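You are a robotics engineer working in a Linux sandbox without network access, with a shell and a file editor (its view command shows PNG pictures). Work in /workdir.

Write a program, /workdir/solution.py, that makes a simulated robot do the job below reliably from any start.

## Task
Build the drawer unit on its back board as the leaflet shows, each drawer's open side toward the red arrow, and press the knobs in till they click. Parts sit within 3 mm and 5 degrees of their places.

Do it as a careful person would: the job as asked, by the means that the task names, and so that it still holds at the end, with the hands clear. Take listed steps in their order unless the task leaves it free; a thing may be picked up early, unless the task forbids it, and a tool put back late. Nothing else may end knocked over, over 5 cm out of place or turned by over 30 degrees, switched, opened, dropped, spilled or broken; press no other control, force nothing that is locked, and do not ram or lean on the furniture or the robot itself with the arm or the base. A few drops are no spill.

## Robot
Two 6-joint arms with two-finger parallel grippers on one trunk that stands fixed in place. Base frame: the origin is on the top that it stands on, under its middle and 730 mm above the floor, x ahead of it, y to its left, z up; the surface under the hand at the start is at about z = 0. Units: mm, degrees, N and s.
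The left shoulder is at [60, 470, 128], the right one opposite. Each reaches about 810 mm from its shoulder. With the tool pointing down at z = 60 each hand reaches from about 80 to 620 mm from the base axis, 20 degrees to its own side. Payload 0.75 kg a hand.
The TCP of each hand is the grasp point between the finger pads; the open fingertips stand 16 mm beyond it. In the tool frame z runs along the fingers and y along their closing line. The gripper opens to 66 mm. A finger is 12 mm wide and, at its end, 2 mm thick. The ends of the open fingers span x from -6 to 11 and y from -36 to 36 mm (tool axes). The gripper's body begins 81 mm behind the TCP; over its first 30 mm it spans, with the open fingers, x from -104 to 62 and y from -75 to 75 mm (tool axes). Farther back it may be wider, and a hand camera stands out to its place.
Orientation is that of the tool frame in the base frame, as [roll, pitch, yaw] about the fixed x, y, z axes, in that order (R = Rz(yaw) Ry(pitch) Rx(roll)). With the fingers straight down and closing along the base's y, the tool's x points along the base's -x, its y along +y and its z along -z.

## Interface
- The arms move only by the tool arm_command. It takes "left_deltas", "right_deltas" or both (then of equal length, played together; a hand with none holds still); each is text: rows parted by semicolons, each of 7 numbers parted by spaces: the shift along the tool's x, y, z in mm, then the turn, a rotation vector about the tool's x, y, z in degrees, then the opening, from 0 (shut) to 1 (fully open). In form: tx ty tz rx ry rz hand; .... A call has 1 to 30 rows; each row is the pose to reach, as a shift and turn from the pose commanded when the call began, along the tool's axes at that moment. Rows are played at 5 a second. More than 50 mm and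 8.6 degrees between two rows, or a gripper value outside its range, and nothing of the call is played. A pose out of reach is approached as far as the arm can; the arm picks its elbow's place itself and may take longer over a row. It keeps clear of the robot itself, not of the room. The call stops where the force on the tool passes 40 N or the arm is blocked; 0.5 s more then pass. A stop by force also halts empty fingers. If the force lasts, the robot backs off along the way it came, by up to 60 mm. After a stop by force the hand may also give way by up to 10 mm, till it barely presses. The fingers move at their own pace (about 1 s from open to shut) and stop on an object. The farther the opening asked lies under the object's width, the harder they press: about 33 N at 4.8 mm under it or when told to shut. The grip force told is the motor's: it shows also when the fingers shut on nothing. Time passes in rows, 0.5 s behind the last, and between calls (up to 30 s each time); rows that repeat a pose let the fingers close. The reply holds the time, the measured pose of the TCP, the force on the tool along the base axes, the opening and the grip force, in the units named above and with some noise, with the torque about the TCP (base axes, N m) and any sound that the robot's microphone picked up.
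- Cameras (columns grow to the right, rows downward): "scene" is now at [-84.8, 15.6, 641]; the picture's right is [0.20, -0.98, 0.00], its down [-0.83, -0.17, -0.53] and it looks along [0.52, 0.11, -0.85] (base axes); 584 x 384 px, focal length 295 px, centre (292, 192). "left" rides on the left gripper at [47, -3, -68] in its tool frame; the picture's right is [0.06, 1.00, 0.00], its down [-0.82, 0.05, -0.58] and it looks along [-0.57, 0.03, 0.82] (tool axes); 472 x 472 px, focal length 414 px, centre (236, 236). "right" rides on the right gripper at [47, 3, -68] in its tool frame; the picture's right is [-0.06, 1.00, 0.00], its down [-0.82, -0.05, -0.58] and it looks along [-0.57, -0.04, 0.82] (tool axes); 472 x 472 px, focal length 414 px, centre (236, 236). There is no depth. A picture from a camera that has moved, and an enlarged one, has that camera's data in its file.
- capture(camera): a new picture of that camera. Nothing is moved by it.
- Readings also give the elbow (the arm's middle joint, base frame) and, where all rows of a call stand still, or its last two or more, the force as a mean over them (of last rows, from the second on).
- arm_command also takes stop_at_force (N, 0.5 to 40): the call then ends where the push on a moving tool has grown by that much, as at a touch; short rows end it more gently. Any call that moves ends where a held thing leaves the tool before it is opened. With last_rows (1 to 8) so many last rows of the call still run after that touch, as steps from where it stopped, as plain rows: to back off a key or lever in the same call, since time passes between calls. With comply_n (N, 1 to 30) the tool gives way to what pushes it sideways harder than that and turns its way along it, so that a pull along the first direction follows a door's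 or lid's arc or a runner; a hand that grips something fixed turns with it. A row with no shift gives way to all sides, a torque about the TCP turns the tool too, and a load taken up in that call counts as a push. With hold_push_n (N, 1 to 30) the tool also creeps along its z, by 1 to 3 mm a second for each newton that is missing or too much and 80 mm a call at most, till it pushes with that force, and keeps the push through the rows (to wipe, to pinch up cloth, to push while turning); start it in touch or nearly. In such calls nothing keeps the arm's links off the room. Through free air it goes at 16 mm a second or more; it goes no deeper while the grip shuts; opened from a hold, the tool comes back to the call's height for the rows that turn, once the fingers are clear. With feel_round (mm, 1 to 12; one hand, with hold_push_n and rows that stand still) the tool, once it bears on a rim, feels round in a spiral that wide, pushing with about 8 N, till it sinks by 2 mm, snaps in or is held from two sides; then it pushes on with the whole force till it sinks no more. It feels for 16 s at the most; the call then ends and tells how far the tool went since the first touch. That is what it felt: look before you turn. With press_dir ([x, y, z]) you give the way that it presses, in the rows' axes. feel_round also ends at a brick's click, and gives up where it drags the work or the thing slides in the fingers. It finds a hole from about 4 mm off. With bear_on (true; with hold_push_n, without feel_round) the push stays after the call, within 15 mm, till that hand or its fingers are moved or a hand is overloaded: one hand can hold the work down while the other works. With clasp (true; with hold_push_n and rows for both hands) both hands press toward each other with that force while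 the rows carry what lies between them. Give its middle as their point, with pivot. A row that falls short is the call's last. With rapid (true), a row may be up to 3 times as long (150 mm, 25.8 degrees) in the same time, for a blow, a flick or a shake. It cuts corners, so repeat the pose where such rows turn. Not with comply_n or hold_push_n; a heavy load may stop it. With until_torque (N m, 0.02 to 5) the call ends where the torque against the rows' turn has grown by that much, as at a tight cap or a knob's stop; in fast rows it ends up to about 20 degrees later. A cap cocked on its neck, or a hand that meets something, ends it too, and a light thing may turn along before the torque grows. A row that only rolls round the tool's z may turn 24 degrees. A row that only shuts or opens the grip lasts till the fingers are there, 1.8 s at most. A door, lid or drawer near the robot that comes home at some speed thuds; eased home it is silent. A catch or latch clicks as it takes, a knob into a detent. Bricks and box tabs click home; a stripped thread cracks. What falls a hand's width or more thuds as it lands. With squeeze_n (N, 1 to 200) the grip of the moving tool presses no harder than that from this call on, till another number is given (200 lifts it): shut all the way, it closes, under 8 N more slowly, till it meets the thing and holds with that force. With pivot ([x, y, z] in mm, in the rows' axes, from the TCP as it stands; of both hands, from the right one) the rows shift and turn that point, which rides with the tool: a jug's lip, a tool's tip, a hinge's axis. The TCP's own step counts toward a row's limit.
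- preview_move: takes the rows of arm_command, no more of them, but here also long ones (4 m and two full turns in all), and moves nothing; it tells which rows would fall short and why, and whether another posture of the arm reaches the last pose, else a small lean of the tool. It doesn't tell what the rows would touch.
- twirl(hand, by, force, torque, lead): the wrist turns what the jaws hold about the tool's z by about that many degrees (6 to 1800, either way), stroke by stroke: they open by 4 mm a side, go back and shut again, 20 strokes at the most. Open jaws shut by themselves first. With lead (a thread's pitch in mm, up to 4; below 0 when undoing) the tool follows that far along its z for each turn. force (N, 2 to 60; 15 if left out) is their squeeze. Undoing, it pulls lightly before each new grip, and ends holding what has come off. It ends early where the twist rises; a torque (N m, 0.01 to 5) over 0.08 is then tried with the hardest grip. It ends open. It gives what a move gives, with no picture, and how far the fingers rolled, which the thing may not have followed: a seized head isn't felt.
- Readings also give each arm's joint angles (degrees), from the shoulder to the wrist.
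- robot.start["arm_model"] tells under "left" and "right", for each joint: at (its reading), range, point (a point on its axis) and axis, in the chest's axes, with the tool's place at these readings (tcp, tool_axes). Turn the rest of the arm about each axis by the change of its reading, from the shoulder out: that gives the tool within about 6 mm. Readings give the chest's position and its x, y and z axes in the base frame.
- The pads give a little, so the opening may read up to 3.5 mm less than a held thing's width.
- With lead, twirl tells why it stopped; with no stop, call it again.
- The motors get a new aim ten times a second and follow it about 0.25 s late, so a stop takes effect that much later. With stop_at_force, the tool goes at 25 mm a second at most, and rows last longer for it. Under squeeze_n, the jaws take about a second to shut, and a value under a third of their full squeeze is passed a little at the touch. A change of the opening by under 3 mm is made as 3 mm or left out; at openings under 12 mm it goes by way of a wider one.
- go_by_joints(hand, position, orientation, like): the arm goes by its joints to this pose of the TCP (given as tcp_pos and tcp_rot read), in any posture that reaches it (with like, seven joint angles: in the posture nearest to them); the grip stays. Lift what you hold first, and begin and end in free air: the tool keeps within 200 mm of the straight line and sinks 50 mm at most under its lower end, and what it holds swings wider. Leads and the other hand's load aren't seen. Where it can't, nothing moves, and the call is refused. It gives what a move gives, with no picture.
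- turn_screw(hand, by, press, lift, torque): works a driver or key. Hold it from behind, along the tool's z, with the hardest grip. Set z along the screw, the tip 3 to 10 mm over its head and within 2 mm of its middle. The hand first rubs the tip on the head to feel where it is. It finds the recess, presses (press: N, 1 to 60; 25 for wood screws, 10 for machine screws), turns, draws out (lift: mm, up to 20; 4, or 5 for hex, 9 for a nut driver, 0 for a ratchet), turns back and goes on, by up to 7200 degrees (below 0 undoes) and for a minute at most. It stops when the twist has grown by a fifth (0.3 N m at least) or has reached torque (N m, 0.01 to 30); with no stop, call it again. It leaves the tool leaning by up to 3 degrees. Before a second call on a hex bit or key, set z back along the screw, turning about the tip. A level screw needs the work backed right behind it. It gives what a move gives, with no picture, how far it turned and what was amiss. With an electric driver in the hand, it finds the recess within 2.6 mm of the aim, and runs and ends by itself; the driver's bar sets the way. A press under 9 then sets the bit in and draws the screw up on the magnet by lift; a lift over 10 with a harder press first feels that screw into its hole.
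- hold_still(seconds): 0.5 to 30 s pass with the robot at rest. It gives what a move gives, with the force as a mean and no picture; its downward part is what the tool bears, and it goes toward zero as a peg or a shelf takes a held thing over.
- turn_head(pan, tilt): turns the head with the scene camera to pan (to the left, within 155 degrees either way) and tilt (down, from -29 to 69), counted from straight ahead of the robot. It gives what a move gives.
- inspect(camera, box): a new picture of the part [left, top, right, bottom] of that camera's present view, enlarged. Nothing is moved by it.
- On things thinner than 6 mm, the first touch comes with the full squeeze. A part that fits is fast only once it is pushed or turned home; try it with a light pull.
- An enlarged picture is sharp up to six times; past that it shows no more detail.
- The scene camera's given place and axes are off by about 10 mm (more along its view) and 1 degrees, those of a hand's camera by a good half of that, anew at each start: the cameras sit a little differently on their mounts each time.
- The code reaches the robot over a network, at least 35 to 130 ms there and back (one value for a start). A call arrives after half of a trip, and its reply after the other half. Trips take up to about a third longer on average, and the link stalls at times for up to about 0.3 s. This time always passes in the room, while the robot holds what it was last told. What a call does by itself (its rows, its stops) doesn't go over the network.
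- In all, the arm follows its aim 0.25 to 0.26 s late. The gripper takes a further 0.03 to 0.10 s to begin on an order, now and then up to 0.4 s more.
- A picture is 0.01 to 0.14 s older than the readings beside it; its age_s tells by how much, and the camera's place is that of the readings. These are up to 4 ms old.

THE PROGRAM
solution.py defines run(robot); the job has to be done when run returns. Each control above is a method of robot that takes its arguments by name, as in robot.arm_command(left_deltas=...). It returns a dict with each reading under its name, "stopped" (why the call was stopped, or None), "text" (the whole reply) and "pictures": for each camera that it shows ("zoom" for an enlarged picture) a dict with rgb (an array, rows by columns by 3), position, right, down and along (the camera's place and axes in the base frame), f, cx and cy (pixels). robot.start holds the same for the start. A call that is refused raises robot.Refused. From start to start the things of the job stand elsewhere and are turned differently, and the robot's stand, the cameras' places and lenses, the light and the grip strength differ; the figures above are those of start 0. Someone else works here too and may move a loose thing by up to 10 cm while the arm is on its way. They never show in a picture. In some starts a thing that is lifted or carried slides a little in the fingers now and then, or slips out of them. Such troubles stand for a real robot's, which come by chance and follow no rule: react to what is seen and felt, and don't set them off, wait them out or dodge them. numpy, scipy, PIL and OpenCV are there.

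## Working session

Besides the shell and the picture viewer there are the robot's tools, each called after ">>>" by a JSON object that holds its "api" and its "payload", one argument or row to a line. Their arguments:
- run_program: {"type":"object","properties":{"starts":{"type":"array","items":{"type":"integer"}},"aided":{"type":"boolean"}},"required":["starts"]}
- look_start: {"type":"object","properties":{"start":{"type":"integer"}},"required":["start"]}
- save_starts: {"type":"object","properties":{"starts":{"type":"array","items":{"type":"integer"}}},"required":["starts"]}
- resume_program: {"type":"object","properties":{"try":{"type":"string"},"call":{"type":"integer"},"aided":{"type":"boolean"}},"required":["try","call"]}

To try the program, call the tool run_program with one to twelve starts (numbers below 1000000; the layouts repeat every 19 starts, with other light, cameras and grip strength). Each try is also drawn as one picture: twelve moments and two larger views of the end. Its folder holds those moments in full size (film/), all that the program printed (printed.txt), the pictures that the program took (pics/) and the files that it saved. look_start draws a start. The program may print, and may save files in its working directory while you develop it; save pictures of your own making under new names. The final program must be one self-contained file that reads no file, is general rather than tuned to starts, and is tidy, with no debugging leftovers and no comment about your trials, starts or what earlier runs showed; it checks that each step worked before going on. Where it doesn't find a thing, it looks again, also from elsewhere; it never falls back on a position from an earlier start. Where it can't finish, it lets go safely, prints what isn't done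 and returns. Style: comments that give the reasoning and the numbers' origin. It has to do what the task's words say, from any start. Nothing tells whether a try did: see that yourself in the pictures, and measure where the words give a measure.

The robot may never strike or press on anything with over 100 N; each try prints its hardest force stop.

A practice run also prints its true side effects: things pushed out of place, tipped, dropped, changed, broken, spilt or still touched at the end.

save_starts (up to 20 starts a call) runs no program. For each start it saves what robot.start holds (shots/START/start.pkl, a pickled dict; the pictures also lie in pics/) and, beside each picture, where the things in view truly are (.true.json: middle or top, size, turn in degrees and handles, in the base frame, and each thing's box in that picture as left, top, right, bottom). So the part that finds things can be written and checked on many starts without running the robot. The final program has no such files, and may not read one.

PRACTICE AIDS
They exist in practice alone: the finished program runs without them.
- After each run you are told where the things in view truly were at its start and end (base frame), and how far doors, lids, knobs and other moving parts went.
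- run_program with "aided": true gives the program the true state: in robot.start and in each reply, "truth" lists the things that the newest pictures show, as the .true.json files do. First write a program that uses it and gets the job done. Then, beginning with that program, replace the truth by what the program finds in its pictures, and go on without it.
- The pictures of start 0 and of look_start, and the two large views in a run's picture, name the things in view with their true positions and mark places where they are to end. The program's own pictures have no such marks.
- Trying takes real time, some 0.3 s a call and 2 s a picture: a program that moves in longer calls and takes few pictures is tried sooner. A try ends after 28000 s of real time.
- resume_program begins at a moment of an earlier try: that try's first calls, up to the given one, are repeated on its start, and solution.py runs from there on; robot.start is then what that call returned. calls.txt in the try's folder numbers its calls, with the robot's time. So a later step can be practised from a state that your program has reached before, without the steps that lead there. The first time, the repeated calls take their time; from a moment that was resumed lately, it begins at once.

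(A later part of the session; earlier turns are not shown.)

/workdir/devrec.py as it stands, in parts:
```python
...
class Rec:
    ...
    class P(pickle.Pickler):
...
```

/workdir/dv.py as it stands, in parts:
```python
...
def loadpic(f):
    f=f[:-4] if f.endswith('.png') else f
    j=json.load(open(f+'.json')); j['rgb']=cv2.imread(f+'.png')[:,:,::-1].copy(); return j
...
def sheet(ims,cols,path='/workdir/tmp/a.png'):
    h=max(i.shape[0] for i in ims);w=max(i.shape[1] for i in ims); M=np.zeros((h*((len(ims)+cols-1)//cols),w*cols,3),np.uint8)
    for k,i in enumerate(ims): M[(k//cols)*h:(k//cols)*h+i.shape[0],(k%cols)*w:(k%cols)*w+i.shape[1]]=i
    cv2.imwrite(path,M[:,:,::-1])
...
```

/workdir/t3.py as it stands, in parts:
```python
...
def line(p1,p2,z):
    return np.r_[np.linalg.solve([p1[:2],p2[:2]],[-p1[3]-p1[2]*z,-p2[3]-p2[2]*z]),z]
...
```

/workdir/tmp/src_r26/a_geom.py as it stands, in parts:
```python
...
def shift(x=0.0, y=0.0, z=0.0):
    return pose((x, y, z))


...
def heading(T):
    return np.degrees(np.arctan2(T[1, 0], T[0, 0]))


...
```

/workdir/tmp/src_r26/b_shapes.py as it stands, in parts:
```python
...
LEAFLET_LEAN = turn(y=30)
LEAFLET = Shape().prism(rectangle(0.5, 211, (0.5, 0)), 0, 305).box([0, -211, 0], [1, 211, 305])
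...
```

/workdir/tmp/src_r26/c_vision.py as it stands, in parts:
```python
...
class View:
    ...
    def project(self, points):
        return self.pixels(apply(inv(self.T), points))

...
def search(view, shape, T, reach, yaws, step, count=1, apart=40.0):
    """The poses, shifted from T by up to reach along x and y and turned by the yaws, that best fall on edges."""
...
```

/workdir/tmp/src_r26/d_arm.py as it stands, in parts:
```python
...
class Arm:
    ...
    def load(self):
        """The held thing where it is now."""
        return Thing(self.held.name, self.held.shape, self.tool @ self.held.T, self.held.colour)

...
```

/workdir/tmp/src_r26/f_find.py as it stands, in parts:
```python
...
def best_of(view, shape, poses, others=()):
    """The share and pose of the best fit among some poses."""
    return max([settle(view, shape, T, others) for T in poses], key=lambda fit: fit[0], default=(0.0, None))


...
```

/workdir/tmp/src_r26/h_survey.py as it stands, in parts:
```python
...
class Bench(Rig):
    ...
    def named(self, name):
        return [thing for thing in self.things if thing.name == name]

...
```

```bash
cd /workdir; sed -n 1,250p src/j_job.py
```

```text
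# ---------------------------------------------------------------- doing the job
UNIT_SLACK = (1.5, 1.5, 0, 0, 0, 0.6)       # the back board lies loose, and creeps a little under the work
WALL_SLACK = (0, 0, 0, 2.5, 0, 0)
KNOB_FORCES = (10, 14, 17)                  # with the joints' friction, 19 N read as 40 N, at which the robot stops
IN_PLACE = (1, 1, 4, 2, 2, 1)               # how far a part that has gone in may be from its seat


class Job(Planner):
    # ---- taking and letting go
    def seize(self, kind, way):
        """Shuts the fingers on a thing; gives where it was in the tool's frame just before."""
        arm, thing, grip = way.arm, way.thing, way.grip
        thing.T, arm.aim_opening = way.T, grip.opening
        self.park(self.other(arm))
        self.travel(arm, drawn_back(thing.T @ grip.aim))
        if not self.measure(arm, [(thing, self.slack(kind, thing))], scene=False, trials=self.nudged(thing.T)):
            if thing is not self.unit:
                self.lose(thing)
            raise Trouble("a %s isn't where it was" % thing.name)
        tool = thing.T @ grip.aim
        self.move(arm, drawn_back(tool, 26), tool, pace=0.4)
        note('  at grip', to_step(inv(tool) @ arm.tool))
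        if (inv(tool) @ arm.tool)[2, 3] < -5:
            self.mistrust[arm.side, id(grip)] += 15
            raise Trouble("the fingers landed on something")
        between = inv(arm.tool) @ thing.T
        self.grip(arm, 0)
        note('  width', arm.opening)
        self.taken = way
        if not self.holds(arm) and not (grip.cock and arm.opening > grip.width):        # askew, it turns fully only when lifted
            self.mistrust[arm.side, id(grip)] += 15
            raise Trouble("the fingers didn't close on the %s" % thing.name)
        return between

    def take(self, kind, way):
        arm, thing, grip = way.arm, way.thing, way.grip
        between = inv(grip.T) @ grip.aim @ self.seize(kind, way)
        arm.held = Thing(thing.name, thing.shape, squared(between, grip), thing.colour)
        self.things.remove(thing)
        self.move(arm, shift(z=22) @ arm.tool, pace=0.3, settle=False)
        self.move(arm, self.lifted(arm, thing.shape, way.T @ grip.aim @ inv(grip.T), grip.T), pace=0.8)
        self.see_load(arm)

    def see_load(self, arm):
        if not self.holds(arm) or not self.measure(arm, scene=arm.held.shape is not KNOB):
            raise Trouble("the %s isn't in the hand as it should be" % arm.held.name)

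    @staticmethod
    def slack(kind, thing):
        """How far a thing that waits may be from where it was last seen."""
        if kind is KNOBS:
            return (4, 4, 0, 0, 0, 0) if abs(thing.T[2, 2]) > 0.9 else (1.5, 5, 5, 10, 5, 0)
        if thing.fallen:
            return 4, 4, 4, 4, 4, 4
        return UNIT_SLACK if thing.name == "unit" else (8, 8, 0, 0, 0, 8) if kind is DRAWERS else (1.5, 1, 1, 1.5, 0, 0.5)

    @staticmethod
    def nudged(T):
        return [slid(T, x, y, yaw) for x in range(-12, 13, 2) for y in range(-12, 13, 2) for yaw in range(-12, 13, 4)]

    def holds(self, arm):
        return -4 < arm.opening - self.taken.grip.width < 2        # the pads give by up to 3.5 mm

    def let_go(self, arm):
        self.grip(arm, min(self.taken.grip.width + 9, FULL_OPENING), rows=4)
        arm.held = None
        self.move(arm, drawn_back(arm.tool), pace=0.5)

    def set_down(self, arm, spot=None):
        """Sets the held part down on a spot; or on any free one, if the hold is not as that spot needs."""
        kind, held = KINDS[arm.held.name], arm.held
        grip = self.taken.grip._replace(T=inv(held.T), opening=min(self.taken.grip.width + 9, FULL_OPENING), cock=0)
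        if spot is None or self.pick_effort(arm, kind, spot, grip) == np.inf:
            spot = self.free_spot(arm, kind, grip)[1]
        if spot is None:
            raise Trouble("there is no room to set the %s down" % kind.name)
        if kind.rests:
            self.travel(arm, self.lifted(arm, kind.shape, spot, grip.T), settle=False)
            self.move(arm, shift(z=25) @ spot @ grip.T, pace=0.8)
            seen = self.measure(arm, scene=False)
            self.press(arm, [(shift(z=z) @ spot @ inv(held.T), [0, 0, -force], spot[:3, 3], rows)
                             for z, force, rows in ((4, 0, 5), (0, 1.5, 4), (0, 1.5, 2))])
        else:
            seen = self.into_rack(arm, kind, spot)
        note('  set down', seen, to_step(inv(spot) @ arm.load.T))
        miss = arm.load.T[:3, 3] - spot[:3, 3]
        if miss[2] > (6 if seen else 12):
            raise Trouble("something is in the way where the %s was to be set down" % kind.name)
        self.let_go(arm)
        thing = Thing(kind.name, kind.shape, shift(*miss[:2] * bool(kind.rests)) @ spot, held.colour)
        self.things.append(thing)
        if self.taken.thing.fallen and kind is DRAWERS or not seen:
            self.lose(thing)
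            self.survey()

    def into_rack(self, arm, kind, slot):
        """Lowers the held board into a slot of the rack; gives whether it has gone in."""
        def look():
            if not self.holds(arm) or not self.measure(arm, [(self.named("rack")[0], (0,) * 6)]):
                raise Trouble("the rack or the held part isn't where it should be")

        for side in (1, -1, 1):
            corner = kind.corners[0] * [0, side, 0]
            entry, rest = ([kind.step(slot, corner, *row) for row in rows] for rows in slot_entry(kind.half[1], kind.rim))
            self.approach(arm, lambda: entry[0][0], corner, look)
            self.carry_through(arm, entry)
            look()
            note('  in slot', to_step(inv(slot) @ arm.load.T))
            if (inv(slot) @ arm.load.T)[2, 3] < SLOT_DEPTH - 2.5:
                self.carry_through(arm, rest)
                return True
            self.move(arm, shift(z=25) @ arm.tool, pace=0.3)
        return False

    def draw_near(self):
        """Draws the back board to a better place, if the arm has trouble reaching it."""
        for _ in range(3):
            way = self.better_place()
            note('draw', self.strain(self.unit.T), way.cost, way.arm and (way.arm.side, to_step(inv(way.T) @ way.spot), way.grip.width, way.grip.T[:3, 3]))
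            if not way.arm:
                return
            self.seize(None, way)
            self.move(way.arm, way.spot @ inv(self.unit.T) @ way.arm.tool, pace=0.15)
            self.unit.T = way.spot
            self.let_go(way.arm)
            self.survey()

    def stand_up(self, kind, board):
        """Rights a board that leans on another, since too little of it stands out to be gripped.

        The shut fingertips bear on its top edge and draw it round its foot, which mostly rests in a slot's mouth and drops in.
        """
        def tops():
            T = board.T if lean(board.T) < 90 else board.T @ shift(z=kind.top) @ turn(y=180)
            angle = np.degrees(np.arcsin(T[2, 1]))
            foot = shift(y=-np.sign(angle) * kind.half[1])
            return [T @ foot @ turn(x=-part * angle) @ inv(foot) @ shift(z=kind.top) for part in np.linspace(0, 1, 5)]

        point = tops()[0][:3, 3]
        arm, tool = self.over(point)
        arm.aim_opening = 0
        self.travel(arm, shift(z=30) @ tool)
        self.measure(arm, [(board, self.slack(kind, board))], scene=False)
        steps = [(shift(*top[:3, 3] - point) @ tool @ shift(x=3), -3 * top[:3, 2], top[:3, 3], 4) for top in tops()]
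        self.move(arm, shift(z=8) @ steps[0][0], pace=0.4, settle=False)
        self.lose(board)
        self.press(arm, steps + steps[-1:])
        self.move(arm, shift(z=40) @ arm.tool, pace=0.3)
        self.survey()

    def fetch(self):
        """Takes up a part that is due, so that it can go in from that grip."""
        kind = self.todo[0].kind
        for _ in range(5):
            if kind is KNOBS and not self.named("knob"):
                self.find_knobs()
            for board in self.named(kind.name) if not kind.rests else ():
                if 7 < min(lean(board.T), 180 - lean(board.T)) < 45 and self.mistrust[kind] < 3:
                    self.mistrust[kind] += 1        # after three tries the grips have their turn
                    note('stand up', lean(board.T))
                    self.stand_up(kind, board)
                    break
            way = self.choose()
            note('plan', kind.name, self.todo[0].colour, way.cost, way.arm and (way.arm.side, way.thing.T[:3, 3], round(180 - lean(way.T @ way.grip.T)),
                 way.grip.width, way.spot is not None and way.spot[:3, 3]), 't', self.robot.t, 'call', self.robot.n)
            if not way.arm:
                raise Trouble("no %s is %s" % (kind.name, "within reach" if self.named(kind.name) else "to be seen"))
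            self.take(kind, way)
            if way.spot is None:
                return
            self.set_down(way.arm, way.spot)
        raise Trouble("the %s can't be brought within reach" % kind.name)

    # ---- putting a part in
    def offset(self, arm, place):
        """The held part's pose as seen from its seat."""
        return inv(self.unit.T @ place) @ arm.load.T

    def carry_through(self, arm, steps):
        self.press(arm, [(T @ inv(arm.held.T), *rest) for T, *rest in steps])

    def approach(self, arm, goal, corner, look):
        """Brings the held part just over the pose goal(), until a look shows its corner within a millimetre.

        The play in the joints, which the readings don't show, shifts the hand by up to 3 mm on the way.
        """
        self.travel(arm, self.lifted(arm, arm.held.shape, goal(), inv(arm.held.T)))
        for count in range(5):
            look()
            miss = apply(arm.load.T, corner) - apply(goal(), corner)
            note('  approach', miss)
            if count == 4 or np.linalg.norm(miss[:2]) < 1 and miss[2] < 9:
                return
            self.move(arm, shift(z=3 + miss[2] / 25) @ goal() @ inv(arm.held.T), pace=0.6)

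    def play(self, arm, kind, place, corner, rows):
        """Takes the held part through some entry rows and looks where it has got to."""
        self.carry_through(arm, [kind.step(self.unit.T @ place, corner, *row) for row in rows])
        note('  played', to_step(self.offset(arm, place)), arm.force)
        self.check(arm, pressed=True)
        note('  off', to_step(self.offset(arm, place)))
        return self.offset(arm, place)

    def measure_unit(self, arm, *more, **options):
        return self.measure(arm, [(self.unit, UNIT_SLACK), *((wall, WALL_SLACK) for wall in self.walls), *more], **options)

    def check(self, arm, pressed=False):
        if not self.holds(arm) or not self.measure_unit(arm, pressed=pressed):
            raise Trouble("the unit or the held part isn't where it should be")

    def withdraw(self, arm, kind, place):
        """Draws the held part out, and back over where it was taken: from there the scene camera sees it and the unit."""
        self.move(arm, shift(z=max(0.0, kind.rim - self.offset(arm, place)[2, 3]) + 10) @ arm.tool, pace=0.25, settle=False)
        self.move(arm, self.lifted(arm, kind.shape, arm.load.T, inv(arm.held.T)), pace=0.7, settle=False)
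        self.travel(arm, self.lifted(arm, kind.shape, self.taken.T, self.taken.grip.T))
        self.see_load(arm)

    def insert(self, arm, step):
        kind, place, corner = step.kind, None, None
        for attempt in range(6):
            if kind in (CROSSES, LONGS):
                self.straighten()
            ways = [way for way in self.put_ways(arm, step, self.taken.grip._replace(T=inv(arm.held.T))) if way[0] < np.inf]
            note('insert', kind.name, [(round(way[0]), way[3]) for way in ways][:4], 't', self.robot.t)
            if not ways:
                raise Trouble("the %s can't be brought to its place" % kind.name)
            # Each corner leads twice; the second try makes up for what went wrong in the first.
            ways = [way for way in ways if way[1] is place] or [way for way in ways if way[1] is ways[0][1]]
            if attempt % 2 == 0:
                ways, nudges = [way for way in ways if way[2] is not corner] or ways, np.zeros(len(kind.entry))
            else:
                ways = [way for way in ways if way[2] is corner] or ways
            _, place, corner, drop = ways[0]
            self.approach(arm, lambda: kind.step(self.unit.T @ place, corner, *kind.entry[0][0])[0], corner, lambda: self.check(arm))
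            self.left_at, self.clicked = (arm, place), False
            for phase, rows in enumerate(kind.entry):
                offset = self.play(arm, kind, place, corner, [(along + nudges[phase], *rest) for along, *rest in rows])
                fault = kind.fault(phase, offset, corner)
                nudges[phase] += fault
                if fault:
                    note('  FAULT', phase, float(fault))
                    break
            if not fault and kind is KNOBS:
                self.bear_down(arm, arm.tool, arm.load.T[:3, 3], KNOB_FORCES[:2])
            if not fault and (kind is KNOBS or self.lower(arm, kind, place, corner, drop)):
                self.let_go(arm)
                return
            self.withdraw(arm, kind, place)
```

```bash
cd /workdir; sed -n 251,470p src/j_job.py
```

```text
            self.left_at = None
        raise Trouble("the %s doesn't go in" % kind.name)

    def lower(self, arm, kind, place, corner, drop):
        """Lowers a part that has entered; gives whether it went all the way."""
        end, catches, sweeps = kind.rim - 9, 0, 0
        for goal in (*kind.pauses, drop):
            while kind.height(self.offset(arm, place)) > goal + 2.3:
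                step = to_step(self.offset(arm, place))
                height, caught = step[2], kind.height(self.offset(arm, place)) > end + 3
                astray = kind in (CROSSES, LONGS) and (not sweeps or self.beside_notch(place, step))
                catches, sweeps = catches + (caught and not astray), sweeps + astray
                if catches > 3 or sweeps > 3:
                    return False
                if not astray:
                    # The walls hold the part in line more finely than a picture shows: where it is now, it is right.
                    # Only the side boards don't, since they give way.
                    step *= [kind in (CROSSES, LONGS), 0, 1] + [height > kind.rim - 20] * 3
                    arm.held.T = inv(arm.tool) @ self.unit.T @ place @ from_step(step)
                rows = [kind.level(height + 1.5 * caught, (0, 0, 0), 2)]
                if astray:
                    # Swung slowly to and fro, an end that rubs on a side board beside its notch drops into it.
                    end, swing = height - (10 if sweeps == 1 else 3), 1.5 + sweeps
                    rows += [(-0.4 * step[0] * np.sign(corner[0]), trail / 2, h - kind.rim, 0, 0, trail, (0, 0, 0), 0, count)
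                             for h, trail, count in zip(np.linspace(height, end, 5), (0, swing, -swing, swing / 2), (2, 4, 8, 6))]
                elif caught or goal > 0 and height < goal + 11:
                    # On a ledge the load soon holds the part fast. So there it sinks by only a millimetre while it is
                    # pushed once round in a circle.
                    end = max(goal, height - 5) if caught else goal
                    rows += [kind.level(h, (1.1 * np.cos(2 * np.pi * h), 1.1 * np.sin(2 * np.pi * h), 0))
                             for h in np.arange(height + 1.5 * caught, end + 1, -1 / 8)]
                else:
                    end = goal      # the last 12 mm go slowly, since that is where a board meets its groove's rim
                    rows += [kind.level(goal + 12, (0, 0, 0), int((height - goal) / 8))] * int(height > goal + 16)
                self.play(arm, kind, place, corner, rows + [kind.level(end, (0, 0, -0.5 - 2 * (end == 0)), count) for count in (4, 2)])
        return True

    def beside_notch(self, place, step):
        """Whether an end of the held part reaches less than a fifth of the 3.5 mm into its notch."""
        along = step[0] * place[0, 0] * np.array([1, -1])
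        depths = 3.5 + along - np.radians([wall.lean for wall in self.walls]) * (step[2] + place[2, 3] + GROOVE_DEPTH)
        note('  depths', depths, [round(float(wall.lean), 1) for wall in self.walls])
        return depths.min() < 0.7

    # ---- seeing that it is home
    def over(self, point):
        """The arm and the tool pose to press on a point: leant a little, so that one known corner of the fingers bears."""
        ways = []
        for arm in self.arms:
            x, y, _ = point - arm.shoulder
            for tilt, turned in ((tilt, turned) for tilt in (8, 16, 24, 32, 40) for turned in (0, 60, -60, 110, -110)):
                tool = flat(*point[:2], np.degrees(np.arctan2(y, x)) + turned, point[2]) @ turn(y=-tilt) @ DOWN @ shift(*-FRONT_TIP)
                cost = 0.3 * tilt + 0.05 * abs(turned) + 0.02 * np.linalg.norm(point - arm.tool[:3, 3])
                ways.append((cost + self.effort(arm, [shift(z=h) @ tool for h in (5, 50)], 0), arm, tool))
        effort, arm, tool = cheapest(ways)
        if effort == np.inf:
            raise Trouble("no hand can press there")
        self.park(self.other(arm))
        return arm, tool

    def bear_down(self, arm, tool, point, forces):
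        """Presses down with one force after the other, until something clicks."""
        steps = [(tool, [0, 0, -force], point, rows) for force in forces for rows in (4, 2)]
        for k in range(0, len(steps), 2):
            if not self.clicked:
                self.press(arm, steps[k:k + 2])
                note('  pressed', steps[k][1], arm.tool[:3, 3] - tool[:3, 3], arm.force, self.clicked)
        self.send(arm, [arm.aim_for(arm.q)] * 3)

    def push(self, point, forces):
        """Presses with the shut fingertips on a point of the unit's frame, harder and harder until something clicks."""
        arm, tool = self.over(apply(self.unit.T, point))
        tool = inv(self.unit.T) @ tool
        arm.aim_opening = 0
        self.travel(arm, shift(z=25) @ self.unit.T @ tool)
        if not self.measure_unit(arm):
            raise Trouble("the unit isn't where it should be")
        tool, point = self.unit.T @ tool, apply(self.unit.T, point)
        self.press(arm, [(shift(z=4) @ tool, [0, 0, 0], point, 5), (tool, [0, 0, -2], point, 4)])
        self.bear_down(arm, tool, point, forces)
        self.move(arm, shift(z=40) @ tool, pace=0.5)
        return arm

    def seat(self, step):
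        """Looks at the part that was let go in its place, and presses it home if it isn't."""
        kind, (arm, place) = step.kind, self.left_at
        top = kind.top + (kind is KNOBS)
        for attempt in range(4):
            part = Thing(kind.name, kind.shape, self.unit.T @ place)
            if np.linalg.norm(arm.tool[:3, 3] - apply(part.T, [0, 0, top])) > 110:
                arm, tool = self.over(apply(part.T, [0, 0, top]))
                self.travel(arm, shift(z=50) @ tool)
            trials = [shift(z=z) @ part.T for z in np.arange(0, kind.rim, 1.5)]
            found = self.measure_unit(arm, (part, IN_PLACE), trials=trials)
            offset = inv(self.unit.T @ place) @ part.T
            note('  seat', found, to_step(offset), self.clicked)
            if not found or np.linalg.norm(offset[:2, 3]) > 3:
                self.left_at = None
                self.lose(Thing(kind.name, kind.shape, self.unit.T @ place, step.colour))
                raise Trouble("the %s isn't in its place" % kind.name)
            if kind.height(offset) < 2.5 and (kind is not KNOBS or self.clicked):
                if kind is SIDES:
                    self.walls.append(Wall(self.unit, place))
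                    self.things.append(self.walls[-1])
                else:
                    self.unit.shape = Shape().add(self.unit.shape).add(kind.shape, place)
                self.done.append(self.todo.pop(0))
                self.left_at = None
                return
            arm = self.push(apply(place, [0, 0, top + max(0, offset[2, 3])]), KNOB_FORCES if kind is KNOBS else (3, 6))
        raise Trouble("the %s doesn't go home" % kind.name)

    def leans(self):
        """Looks by how much each side board leans outward."""
        view = self.scene_view(np.concatenate([each.corners for each in [self.unit] + self.walls]), margin=8)
        blinds = self.left.blinds + self.right.blinds + [arm.load for arm in self.arms if arm.held]
        for wall in self.walls:
            wall.lean = find_lean(view, wall, self.besides(wall) + blinds)
        return np.array([wall.lean for wall in self.walls])

    def straighten(self):
        """Pushes upright each side board that leans; pushed over by more than 4 degrees, one wedges in its groove.

        It is pushed at its upper edge by the face of the board in the hand, or else by the side of the shut fingers.
        """
        for _ in range(4):
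            leans, holder = self.leans(), self.holder()
            worst = abs(leans).argmax()
            if abs(leans[worst]) < 2:
                return
            seat, out, ways = self.walls[worst].seat, -np.sign(leans[worst]), []
            if holder:
                half, tools = holder.held.shape.corners()[:, 1].max(), [turn(z=yaw) @ inv(holder.held.T) for yaw in (0, 180)]
            else:
                half, tools = 7.5, [grip.T for grip in grips((0, 0, 0), 0, 0, 0, TILTS)]        # a finger, 12 mm behind its end
            for arm, tool, x in product([holder] if holder else self.arms, tools, (0, 35, -35)):
                near, far = (seat @ shift(x, out * (6 + half + gap), 83 - 12) @ tool for gap in (0, 6 + 1.5 * abs(leans[worst])))
                cost = self.effort(arm, [far, shift(z=40) @ far], arm.opening * bool(holder)) + 0.4 * (180 - lean(far)) + 0.1 * abs(x)
                if cost < np.inf and arm.in_range(near) and self.room(arm, arm.reach(far), 0, arm.held) > 2:
                    ways.append((cost, arm, near, far))
            if not ways:
                break
            _, arm, near, far = cheapest(ways)
            note('straighten', leans, arm.side)
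            self.park(self.other(arm))
            arm.aim_opening = 0
            self.travel(arm, shift(z=40) @ far)
            self.measure_unit(arm)
            self.move(arm, far, pace=0.4)
            # Once a cross board is in, there is something to push against.
            force = -out * seat[:3, 1] * (1.0 if len(self.done) > 2 else 0.0)
            self.press(arm, [(near, force, apply(near, PAD), rows) for rows in (7, 3)])
            self.move(arm, far, shift(z=40) @ far, pace=0.4)
            self.park(arm)
        raise Trouble("a side board doesn't stay upright")

    # ---- the whole
    def recover(self):
        """After a trouble: frees the hands, takes them out of the way and looks at everything afresh."""
        for arm in self.arms:
            if arm.held and not self.holds(arm):
                if not self.left_at:
                    self.lose(arm.load)
                arm.held = None
            if arm.held:
                self.left_at = None
                if arm.load.corners[:, 2].min() < 130 and arm.tool[2, 3] < 200:
                    self.move(arm, self.lifted(arm, arm.held.shape, arm.load.T, inv(arm.held.T)), pace=0.3)
            elif arm.tool[2, 3] < 150:
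                self.grip(arm, min(arm.opening + 9, FULL_OPENING), rows=4)
                self.move(arm, drawn_back(arm.tool), pace=0.4)
        self.survey()

    def next_step(self, troubles):
        """Puts in the part that is due, going on from wherever the last trouble left it."""
        arm = self.holder()
        if arm and (troubles > 1 or self.taken.spot is not None):       # it goes better with a fresh hold
            self.mistrust[arm.side, id(self.taken.grip)] += 15
            self.set_down(arm)
        if not self.left_at:
            if not self.holder():
                if not self.done:
                    self.draw_near()
                self.fetch()
            self.insert(self.holder(), self.todo[0])
        self.seat(self.todo[0])

    def persist(self, action):
        """Tries an action until it works, seven times at the most."""
        for troubles in range(7):
            try:
                if troubles:
                    self.recover()
                return action(troubles)
            except Trouble as trouble:
                note('TROUBLE', trouble, 't', self.robot.t, 'call', self.robot.n)
                last = trouble
        raise last

    def finish(self, troubles):
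        for arm in self.arms:
            self.park(arm)
        self.find_unit()
        self.straighten()

    def give_up(self):
        """Sets down what is held and takes the hands away."""
        self.recover()
        if self.holder():
            self.set_down(self.holder())
        for arm in self.arms:
            self.park(arm)
```

```bash
cd /workdir; cat t24.py; cat rv.py; cat dv.py; cat ck.py; cat hs.py; ls runs | tail -20; ls runs/026_start55 runs/026_start54
```

```text
from dv import *
for run in sorted(glob.glob('runs/026*'))+['runs/023_start26','runs/023_start44']:
    f=run+'/pics/'
    scene=View(loadpic(f+'005_scene'))
    l=[l for l in open(run+'/notes.txt') if l.startswith('back board')][0].replace('[',' ').replace(']',' ').split()
    T=flat(*map(float,l[3:6]),18)
    view=View(shrunk(loadpic(f+'006_zoom'),1100),scene.T); x=None; out=[]
    for reaches in ((10, 7, 4, 2.5, 1.5),(7,4,2.5,1.5),(4,2.5,1.5)):
        fit = Fit([(view, BACK_BOARD, lambda x: (view.T @ from_step(x), T), ())], [10, 10, 20, 1.5, 1.5, 1.5],reaches,x); x=fit.x
        out.append('%.2f/%.2f'%(fit.share,len(fit.matches[0][0])/fit.expected[0]))
    print(run[5:],*out,fit.x,view.f,loadpic(f+'006_zoom')['f'])
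    if run.endswith('55'):
        im=cv2.resize(view.rgb.astype(np.uint8),None,fx=2.5,fy=2.5,interpolation=cv2.INTER_CUBIC)
        p,a=visible_edges(view,view.T@from_step(x),BACK_BOARD,T); rel=inv(view.T@from_step(x))@T; px,n=image_normals(view,rel,p,a); off,c=find_edges(view,px,n,np.full(len(px),2.5))
        for u,o,cc in zip(px,off,c): cv2.circle(im,tuple((u*2.5).astype(int)),2,(255,0,0) if cc==0 else (0,255,0) if abs(o)<.8 else (0,0,255),-1)
        sheet([im],1)
# replays steps from a checkpoint and keeps the views of each measure
from ck import *
def measures(run,ck,maxn=999,steps=1):
    job=load(run,ck); out=[]; views=[]
    hv,sv,me=job.hand_view,job.scene_view,job.measure
    job.hand_view=lambda a:(views.append(hv(a)),views[-1])[1]
    job.scene_view=lambda *a,**k:(views.append(sv(*a,**k)),views[-1])[1]
    def measure(arm,loose=(),**k):
        views.clear(); r=me(arm,loose,**k); views[0].T=arm.tool@arm.mount
        out.append((job.robot.log[job.robot.k-1][0],list(views),[Thing(t.name,t.shape,t.T) for t,_ in loose]+([arm.load] if arm.held else []),arm.blinds))
        if len(out)>=maxn: raise KeyboardInterrupt
        return r
    job.measure=measure; job.robot.n=0
    try:
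        for _ in range(steps): job.persist(job.next_step)
    except (KeyboardInterrupt,Trouble,AssertionError,IndexError) as e: print(repr(e))
    return job,out
if __name__=='__main__':
    quiet()
    job,out=measures('runs/'+sys.argv[1],sys.argv[2],max(map(int,sys.argv[3].split(',')))+1)
    print([o[0] for o in out])
    show([(v,out[k][2],out[k][3]) for k in map(int,sys.argv[3].split(',')) for v in out[k][1]],cols=int(sys.argv[4]) if len(sys.argv)>4 else 2,size=int(sys.argv[5]) if len(sys.argv)>5 else 700)
# offline helpers
import glob,pickle,json,sys,time
for f in sorted(glob.glob('/workdir/src/[a-y]_*.py')): exec(compile(open(f).read(),f,'exec'))
np.set_printoptions(suppress=True,linewidth=170,precision=2)
def loadpic(f):
    f=f[:-4] if f.endswith('.png') else f
    j=json.load(open(f+'.json')); j['rgb']=cv2.imread(f+'.png')[:,:,::-1].copy(); return j
def overlay(view,items,scale=2,others=(),cam=None):
    im=cv2.resize(view.rgb.astype(np.uint8),None,fx=scale,fy=scale,interpolation=cv2.INTER_CUBIC)
    cam=view.T if cam is None else cam
    for k,t in enumerate(items):
        p,a=visible_edges(view,cam,t.shape,t.T,[o for o in [*items,*others] if o is not t],2)
        for u in view.pixels(apply(inv(cam)@t.T,p))*scale:
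            cv2.circle(im,(int((u[0]-.5)*16),int((u[1]-.5)*16)),10,[(255,0,0),(0,255,255),(0,80,255),(255,0,255)][k%4],-1,cv2.LINE_AA,4)
    return im
def sheet(ims,cols,path='/workdir/tmp/a.png'):
    h=max(i.shape[0] for i in ims);w=max(i.shape[1] for i in ims); M=np.zeros((h*((len(ims)+cols-1)//cols),w*cols,3),np.uint8)
    for k,i in enumerate(ims): M[(k//cols)*h:(k//cols)*h+i.shape[0],(k%cols)*w:(k%cols)*w+i.shape[1]]=i
    cv2.imwrite(path,M[:,:,::-1])
def picfiles(folder): return sorted((f for f in glob.glob(folder+'/pics/*.png') if '/000_' not in f),key=lambda f:int(f.split('/')[-1].split('_')[0]))
class Replay:
    """Gives back the replies of a run, whatever is asked."""
    class Refused(Exception): pass
    def __init__(s,folder):
        s.folder=folder; s.log=pickle.load(open(folder+'/calls.pkl','rb')); s.k=0
        n=int(folder.rstrip('/').split('start')[-1])
        if os.path.exists(folder+'/start.pkl'): s.start=pickle.load(open(folder+'/start.pkl','rb'))
        else: s.start=pickle.load(open(f'/workdir/shots/{n}/start.pkl','rb'))
        s.files=picfiles(folder); s.p=0
    def __getattr__(s,name):
        def g(**k):
            n,nm,kk,r=s.log[s.k]; s.k+=1; assert nm==name,(n,nm,name)
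            r=dict(r)
            if name in('capture','inspect'):
                r['pictures']={kk['camera'] if name=='capture' else 'zoom':loadpic(s.files[s.p])}; s.p+=1
            return r
        return g
import os
def note(*a):
    print(*[('%.2f' % x if isinstance(x, float) else x) for x in a])
def pics_at(folder,calls,size=420,cols=4,kinds=('capture','inspect')):
    """A sheet of the last pictures taken at or before these calls."""
    log=pickle.load(open(folder+'/calls.pkl','rb')); files=picfiles(folder)
    taken=[(c[0],c[1],f) for c,f in zip([c for c in log if c[1] in('capture','inspect')],files)]; ims=[]
    for n in calls:
        for kind in kinds:
            m,_,f=[t for t in taken if t[0]<=n and t[1]==kind][-1]
            im=cv2.imread(f)[:,:,::-1]; s=size/max(im.shape[:2]); im=np.ascontiguousarray(cv2.resize(im,None,fx=s,fy=s,interpolation=cv2.INTER_AREA if s<1 else cv2.INTER_CUBIC))
            cv2.putText(im,'%s:%d'%(folder[-3:],m),(5,20),0,0.6,(255,0,0),2); ims.append(im)
    return ims
from dv import *
_n=note
exec(open('/workdir/devrec.py').read().split("def run(robot)")[0])
note=_n
def load(run,name):
    f=[f for f in glob.glob(run+'/ck_*_%s.pkl'%name)][0]
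    r=Replay(run); r.t=0
    job=restore(r,f); r.k=[i for i,c in enumerate(r.log) if c[0]>r.n][0] if r.log[-1][0]>r.n else len(r.log)
    r.p=sum(c[1] in('capture','inspect') for c in r.log[:r.k])
    return job
def replay(run,ck,step,maxn=999):
    """Replays a step; gives the list of (call, views, things) for each measure."""
    job=load(run,ck); out=[]; views=[]
    hv,sv,me=job.hand_view,job.scene_view,job.measure
    job.hand_view=lambda a:(views.append(hv(a)),views[-1])[1]
    job.scene_view=lambda *a,**k:(views.append(sv(*a,**k)),views[-1])[1]
    def measure(arm,loose=(),**k):
        views.clear(); r=me(arm,loose,**k); views[0].T=arm.tool@arm.mount
        out.append((job.robot.log[job.robot.k-1][0],list(views),[Thing(t.name,t.shape,t.T) for t,_ in loose]+([arm.load] if arm.held else []),arm.blinds))
        if len(out)>=maxn: raise KeyboardInterrupt
        return r
    job.measure=measure; job.robot.n=0
    try: job.do(STEPS[step])
    except (KeyboardInterrupt,Trouble,AssertionError,IndexError) as e: print(repr(e))
    return job,out
def show(items,cols=3,size=620):
    ims=[]
    for v,things,blinds in items:
        ims.append(overlay(v,things,size/max(v.size),blinds))
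    sheet(ims,cols)
def quiet():
    global note
    note=lambda *a:None
import dv
def quiet(): dv.note=lambda *a:None
import re,glob,sys,numpy as np
# the hand view's share on the unit in the chosen fit of each measure
for f in sorted(glob.glob('runs/%03d_start*/notes.txt'%int(sys.argv[1]))):
    out=''; grp=[]
    for l in list(open(f))+['end']:
        if l.startswith("  measure ['unit'"):
            m=re.findall(r'\[([^\]]*)\]',l); h=list(map(int,m[1].split())); e=list(map(int,m[2].split())); n=m[0].count(',')+1; k=len(h)//n
            x=np.array(m[3].split(),float) if len(m)>3 else np.zeros(6)
            try: merit=int(l.split()[-1])
            except: merit=0
            grp.append((merit,h[0],e[0],np.linalg.norm(x[:3])))
        else:
            if grp:
                b=max(grp); s=b[1]/max(b[2],1); out+=str(min(9,int(s*10))) if b[2]>40 else '-'
            grp=[]
            if l.startswith('plan'): out+=' '+l.split()[1][:2]+':'
            if l.startswith('  FAULT'): out+='F'
    print(f[14:16],out)
023_start47
023_start48
024_start1
024_start3
024_start33
024_start4
024_start44
024_start6
025_start0
025_start12
025_start2
025_start5
026_start38
026_start40
026_start49
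026_start50
026_start51
026_start53
026_start54
026_start55
runs/026_start54:
calls.pkl
calls.txt
ck_032_ready.pkl
ck_085_s0.pkl
ck_109_s1.pkl
ck_155_s2.pkl
ck_192_s3.pkl
ck_229_s4.pkl
ck_381_s5.pkl
ck_441_s6.pkl
ck_470_s7.pkl
ck_500_s8.pkl
ck_524_s9.pkl
ck_551_s10.pkl
ck_575_s11.pkl
ck_609_s12.pkl
film
film.png
notes.txt
pics
printed.txt
solution.py
start.pkl

runs/026_start55:
calls.pkl
calls.txt
film
film.png
notes.txt
pics
printed.txt
solution.py
start.pkl
```

```bash
cd /workdir; export OMP_NUM_THREADS=1 OPENBLAS_NUM_THREADS=1; ls shots/0 shots/0/pics; python3 - <<'E'
import json,glob
for s in range(19):
    names={}
    for f in glob.glob(f'shots/{s}/pics/*.true.json'):
        j=json.load(open(f))
        for t in (j if isinstance(j,list) else j.get('things',[])):
            names[t['name']]=t
    print(s,[ (k,[round(x) for x in (v.get('middle') or v.get('top'))],[round(x) for x in v['size']]) for k,v in names.items() if not any(w in k for w in ('drawer','board','divider','knob_','knob '))][:12])
E
cat runs/026_start50/printed.txt | tail -30
```

```text
shots/0:
pics
start.pkl

shots/0/pics:
000_left.json
000_left.png
000_left.true.json
000_right.json
000_right.png
000_right.true.json
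000_scene.json
000_scene.png
000_scene.true.json
ALL DONE
real 3433 sim 1800 calls 931Traceback (most recent call last):
  File "<stdin>", line 8, in <module>
TypeError: 'NoneType' object is not iterable
```

```bash
cd /workdir; export OMP_NUM_THREADS=1 OPENBLAS_NUM_THREADS=1; python3 - <<'E'
import json,glob
for s in range(19):
    names={}
    for f in glob.glob(f'shots/{s}/pics/*.true.json'):
        j=json.load(open(f))
        for t in (j if isinstance(j,list) else j.get('things',[])):
            names[t['name']]=t
    if s==0:
        for k,v in names.items(): print(k,v)
E
python3 - <<'E'
from dv import *
ims=[]
for r in ('026_start50','026_start40','026_start54','026_start49'):
    im=loadpic('runs/%s/pics/005_scene'%r)['rgb']; ims.append(cv2.resize(im,None,fx=1.5,fy=1.5,interpolation=cv2.INTER_CUBIC))
sheet(ims,2)
E
```

```text
grooved back board {'name': 'grooved back board', 'centre': [241.0, 149.0, 9.0], 'size': [230.0, 185.0, 18.0], 'yaw': -15.0, 'tilt': 0, 'foot_top_z': [0.0, 18.0], 'box': [0, 0, 165, 49]}
short divider {'name': 'short divider', 'centre': [248.0, 385.0, 46.0], 'size': [109.0, 6.0, 75.0], 'yaw': -90.0, 'tilt': 0, 'foot_top_z': [8.0, 83.0]}
long divider {'name': 'long divider', 'centre': [289.0, 385.0, 46.0], 'size': [193.0, 6.0, 75.0], 'yaw': -90.0, 'tilt': 0, 'foot_top_z': [8.0, 83.0]}
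cross board {'name': 'cross board', 'centre': [371.0, 385.0, 50.0], 'size': [193.0, 12.0, 83.0], 'yaw': -90.0, 'tilt': 0, 'foot_top_z': [8.0, 91.0], 'box': [292, 21, 472, 85]}
side board {'name': 'side board', 'centre': [453.0, 385.0, 50.0], 'size': [142.0, 12.0, 83.0], 'yaw': -90.0, 'tilt': 0, 'foot_top_z': [8.0, 91.0], 'box': [320, 153, 472, 235]}
pale drawer {'name': 'pale drawer', 'centre': [434.0, 46.0, 44.0], 'size': [61.0, 51.0, 88.0], 'yaw': -83.0, 'tilt': 0, 'foot_top_z': [0.0, 89.0]}
dark drawer {'name': 'dark drawer', 'centre': [425.0, -52.0, 44.0], 'size': [61.0, 51.0, 88.0], 'yaw': -55.0, 'tilt': 0, 'foot_top_z': [0.0, 89.0]}
brass knob {'name': 'brass knob', 'centre': [220.0, -264.0, 9.0], 'size': [18.0, 18.0, 26.0], 'yaw': 30.0, 'tilt': 90, 'foot_top_z': [0.0, 18.0]}
```

View /workdir/tmp/a.png

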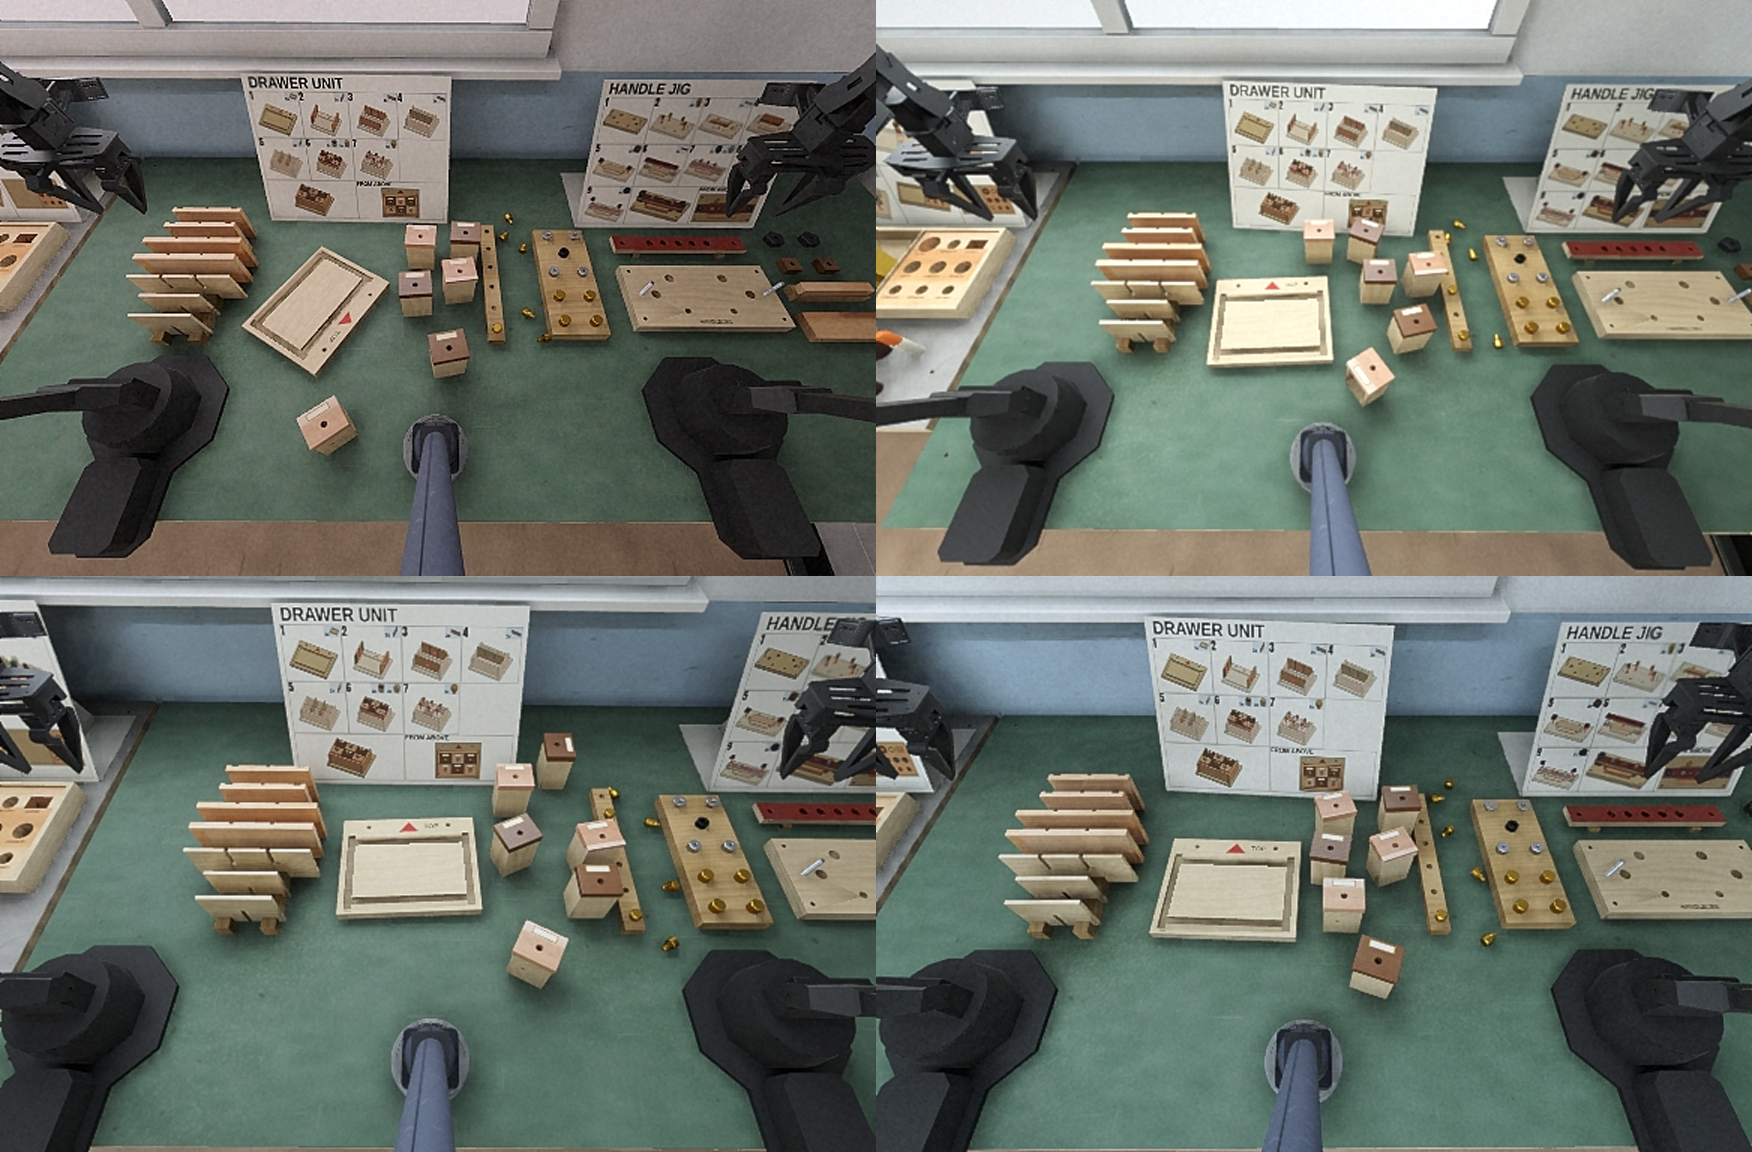

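```bash
cd /workdir; export OMP_NUM_THREADS=1 OPENBLAS_NUM_THREADS=1; cat > t26.py <<'E'
from ck import *
ims=[]
for run in sorted(glob.glob('runs/026*'))+sorted(glob.glob('runs/023*')):
    if not glob.glob(run+'/ck_*ready.pkl'): continue
    job=load(run,'ready'); v=job.scene
    tray=job.named('tray')[0].T; lf=job.named('leaflet')[0].T; rack=job.named('rack')[0].T; strip=job.named('strip')[0].T
    poses=search(v,LEAFLET,shift(500,tray[1,3]-400)@LEAFLET_LEAN,(70,150),np.arange(-6,6.1,1.5),4,count=3,apart=15)
    s,T=best_of(v,LEAFLET,poses)
    poses=search(v,LEAFLET,shift(500,rack[1,3]+600)@LEAFLET_LEAN,(70,200),np.arange(-6,6.1,1.5),4,count=3,apart=15)
    s2,T2=best_of(v,LEAFLET,poses)
    print(run[5:],'tray',tray[:2,3],round(heading(tray),1),'strip',strip[:2,3]-tray[:2,3],'ours',lf[:2,3],'rack',rack[:2,3],'jig %.2f'%s,T[:2,3]-tray[:2,3],'left %.2f'%s2,T2[:2,3]-rack[:2,3])
    if len(ims)<2:
        # top-down rectified picture
        g=np.mgrid[800:-200:-1.,1000:-1000:-1.].transpose(1,2,0); P=np.dstack([g,np.zeros(g.shape[:2])])
        px=v.project(P.reshape(-1,3)).reshape(*g.shape).astype(np.float32)
        im=cv2.remap(v.rgb.astype(np.uint8),px[...,0]-.5,px[...,1]-.5,cv2.INTER_CUBIC)
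        for y in range(-900,1000,100): cv2.line(im,(1000-y,0),(1000-y,1000),(255,255,0),1); cv2.putText(im,str(y),(1000-y,990),0,.6,(255,0,0),2)
        for x in range(-100,800,100): cv2.line(im,(0,800-x),(2000,800-x),(255,255,0),1); cv2.putText(im,str(x),(0,800-x),0,.6,(255,0,0),2)
        ims.append(im[100:800])
sheet(ims,1)
E
python3 t26.py
```

```text
026_start38 tray [ 330.86 -375.77] 0.3 strip [  4.48 160.24] ours [509.23 191.62] rack [327.21 384.68] jig 0.78 [ 160.63 -266.09] left 0.68 [166.65 577.76]
026_start40 tray [ 313.73 -441.85] -0.3 strip [  6.35 159.91] ours [473.23 -21.07] rack [318.93 318.48] jig 0.89 [ 156.31 -268.12] left 0.78 [173.87 571.72]
026_start49 tray [ 322.18 -359.62] 0.3 strip [  4.6  160.07] ours [479.52  88.77] rack [318.97 400.8 ] jig 0.97 [ 159.39 -266.76] left 0.40 [149.35 478.23]
026_start50 tray [ 326.89 -266.34] -0.1 strip [  5.6  159.95] ours [500.68 193.81] rack [328.81 494.13] jig 0.91 [ 157.23 -266.93] left 0.56 [172.94 575.64]
026_start51 tray [ 339.46 -359.61] -0.1 strip [  5.97 160.02] ours [507.58 185.5 ] rack [341.11 400.84] jig 0.99 [ 158.75 -268.  ] left 0.28 [216.83 415.01]
026_start53 tray [ 331.83 -481.68] -0.4 strip [  6.48 160.12] ours [499.97  -2.48] rack [337.23 278.97] jig 0.99 [ 157.77 -269.25] left 0.99 [188.99 581.61]
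026_start54 tray [ 323.79 -468.15] -0.6 strip [  6.89 159.84] ours [498.56  60.56] rack [331.69 292.13] jig 0.97 [ 156.68 -268.95] left 0.70 [113.14 529.17]
023_start20 tray [ 321.79 -363.6 ] 0.1 strip [  5.25 159.79] ours [488.92 149.42] rack [322.14 396.81] jig 0.78 [ 156.75 -266.41] left 0.64 [161.04 576.63]
023_start26 tray [ 325.49 -377.27] -0.2 strip [  5.86 160.19] ours [493.39 127.54] rack [327.59 383.56] jig 0.73 [ 158.58 -267.72] left 0.77 [171.11 570.48]
023_start33 tray [ 354.43 -436.15] 0.8 strip [  3.31 160.47] ours [494.28  60.92] rack [343.81 325.04] jig 0.93 [ 164.2  -266.88] left 0.74 [176.84 583.23]
023_start42 tray [ 340.48 -438.25] 0.5 strip [  4.25 160.18] ours [475.45  -1.  ] rack [335.12 322.98] jig 0.96 [ 161.35 -266.31] left 0.61 [180.87 553.11]
023_start44 tray [ 325.91 -422.52] -0.6 strip [  7.18 159.94] ours [495.95 147.89] rack [334.73 337.99] jig 0.82 [ 154.64 -268.58] left 0.68 [177.46 570.6 ]
023_start46 tray [ 326.71 -385.23] 0.4 strip [  4.26 160.26] ours [461.02  64.12] rack [320.94 375.45] jig 0.99 [ 162.29 -267.1 ] left 0.46 [163.95 479.67]
023_start47 tray [ 328.38 -376.53] 0.1 strip [  5.59 160.09] ours [493.46 172.76] rack [328.85 384.33] jig 0.88 [ 159.02 -267.54] left 0.71 [172.97 572.74]
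023_start48 tray [ 314.54 -422.9 ] -0.5 strip [  6.88 159.95] ours [474.91  74.22] rack [322.39 337.57] jig 0.96 [ 155.8  -268.82] left 0.85 [175.06 570.74]
```

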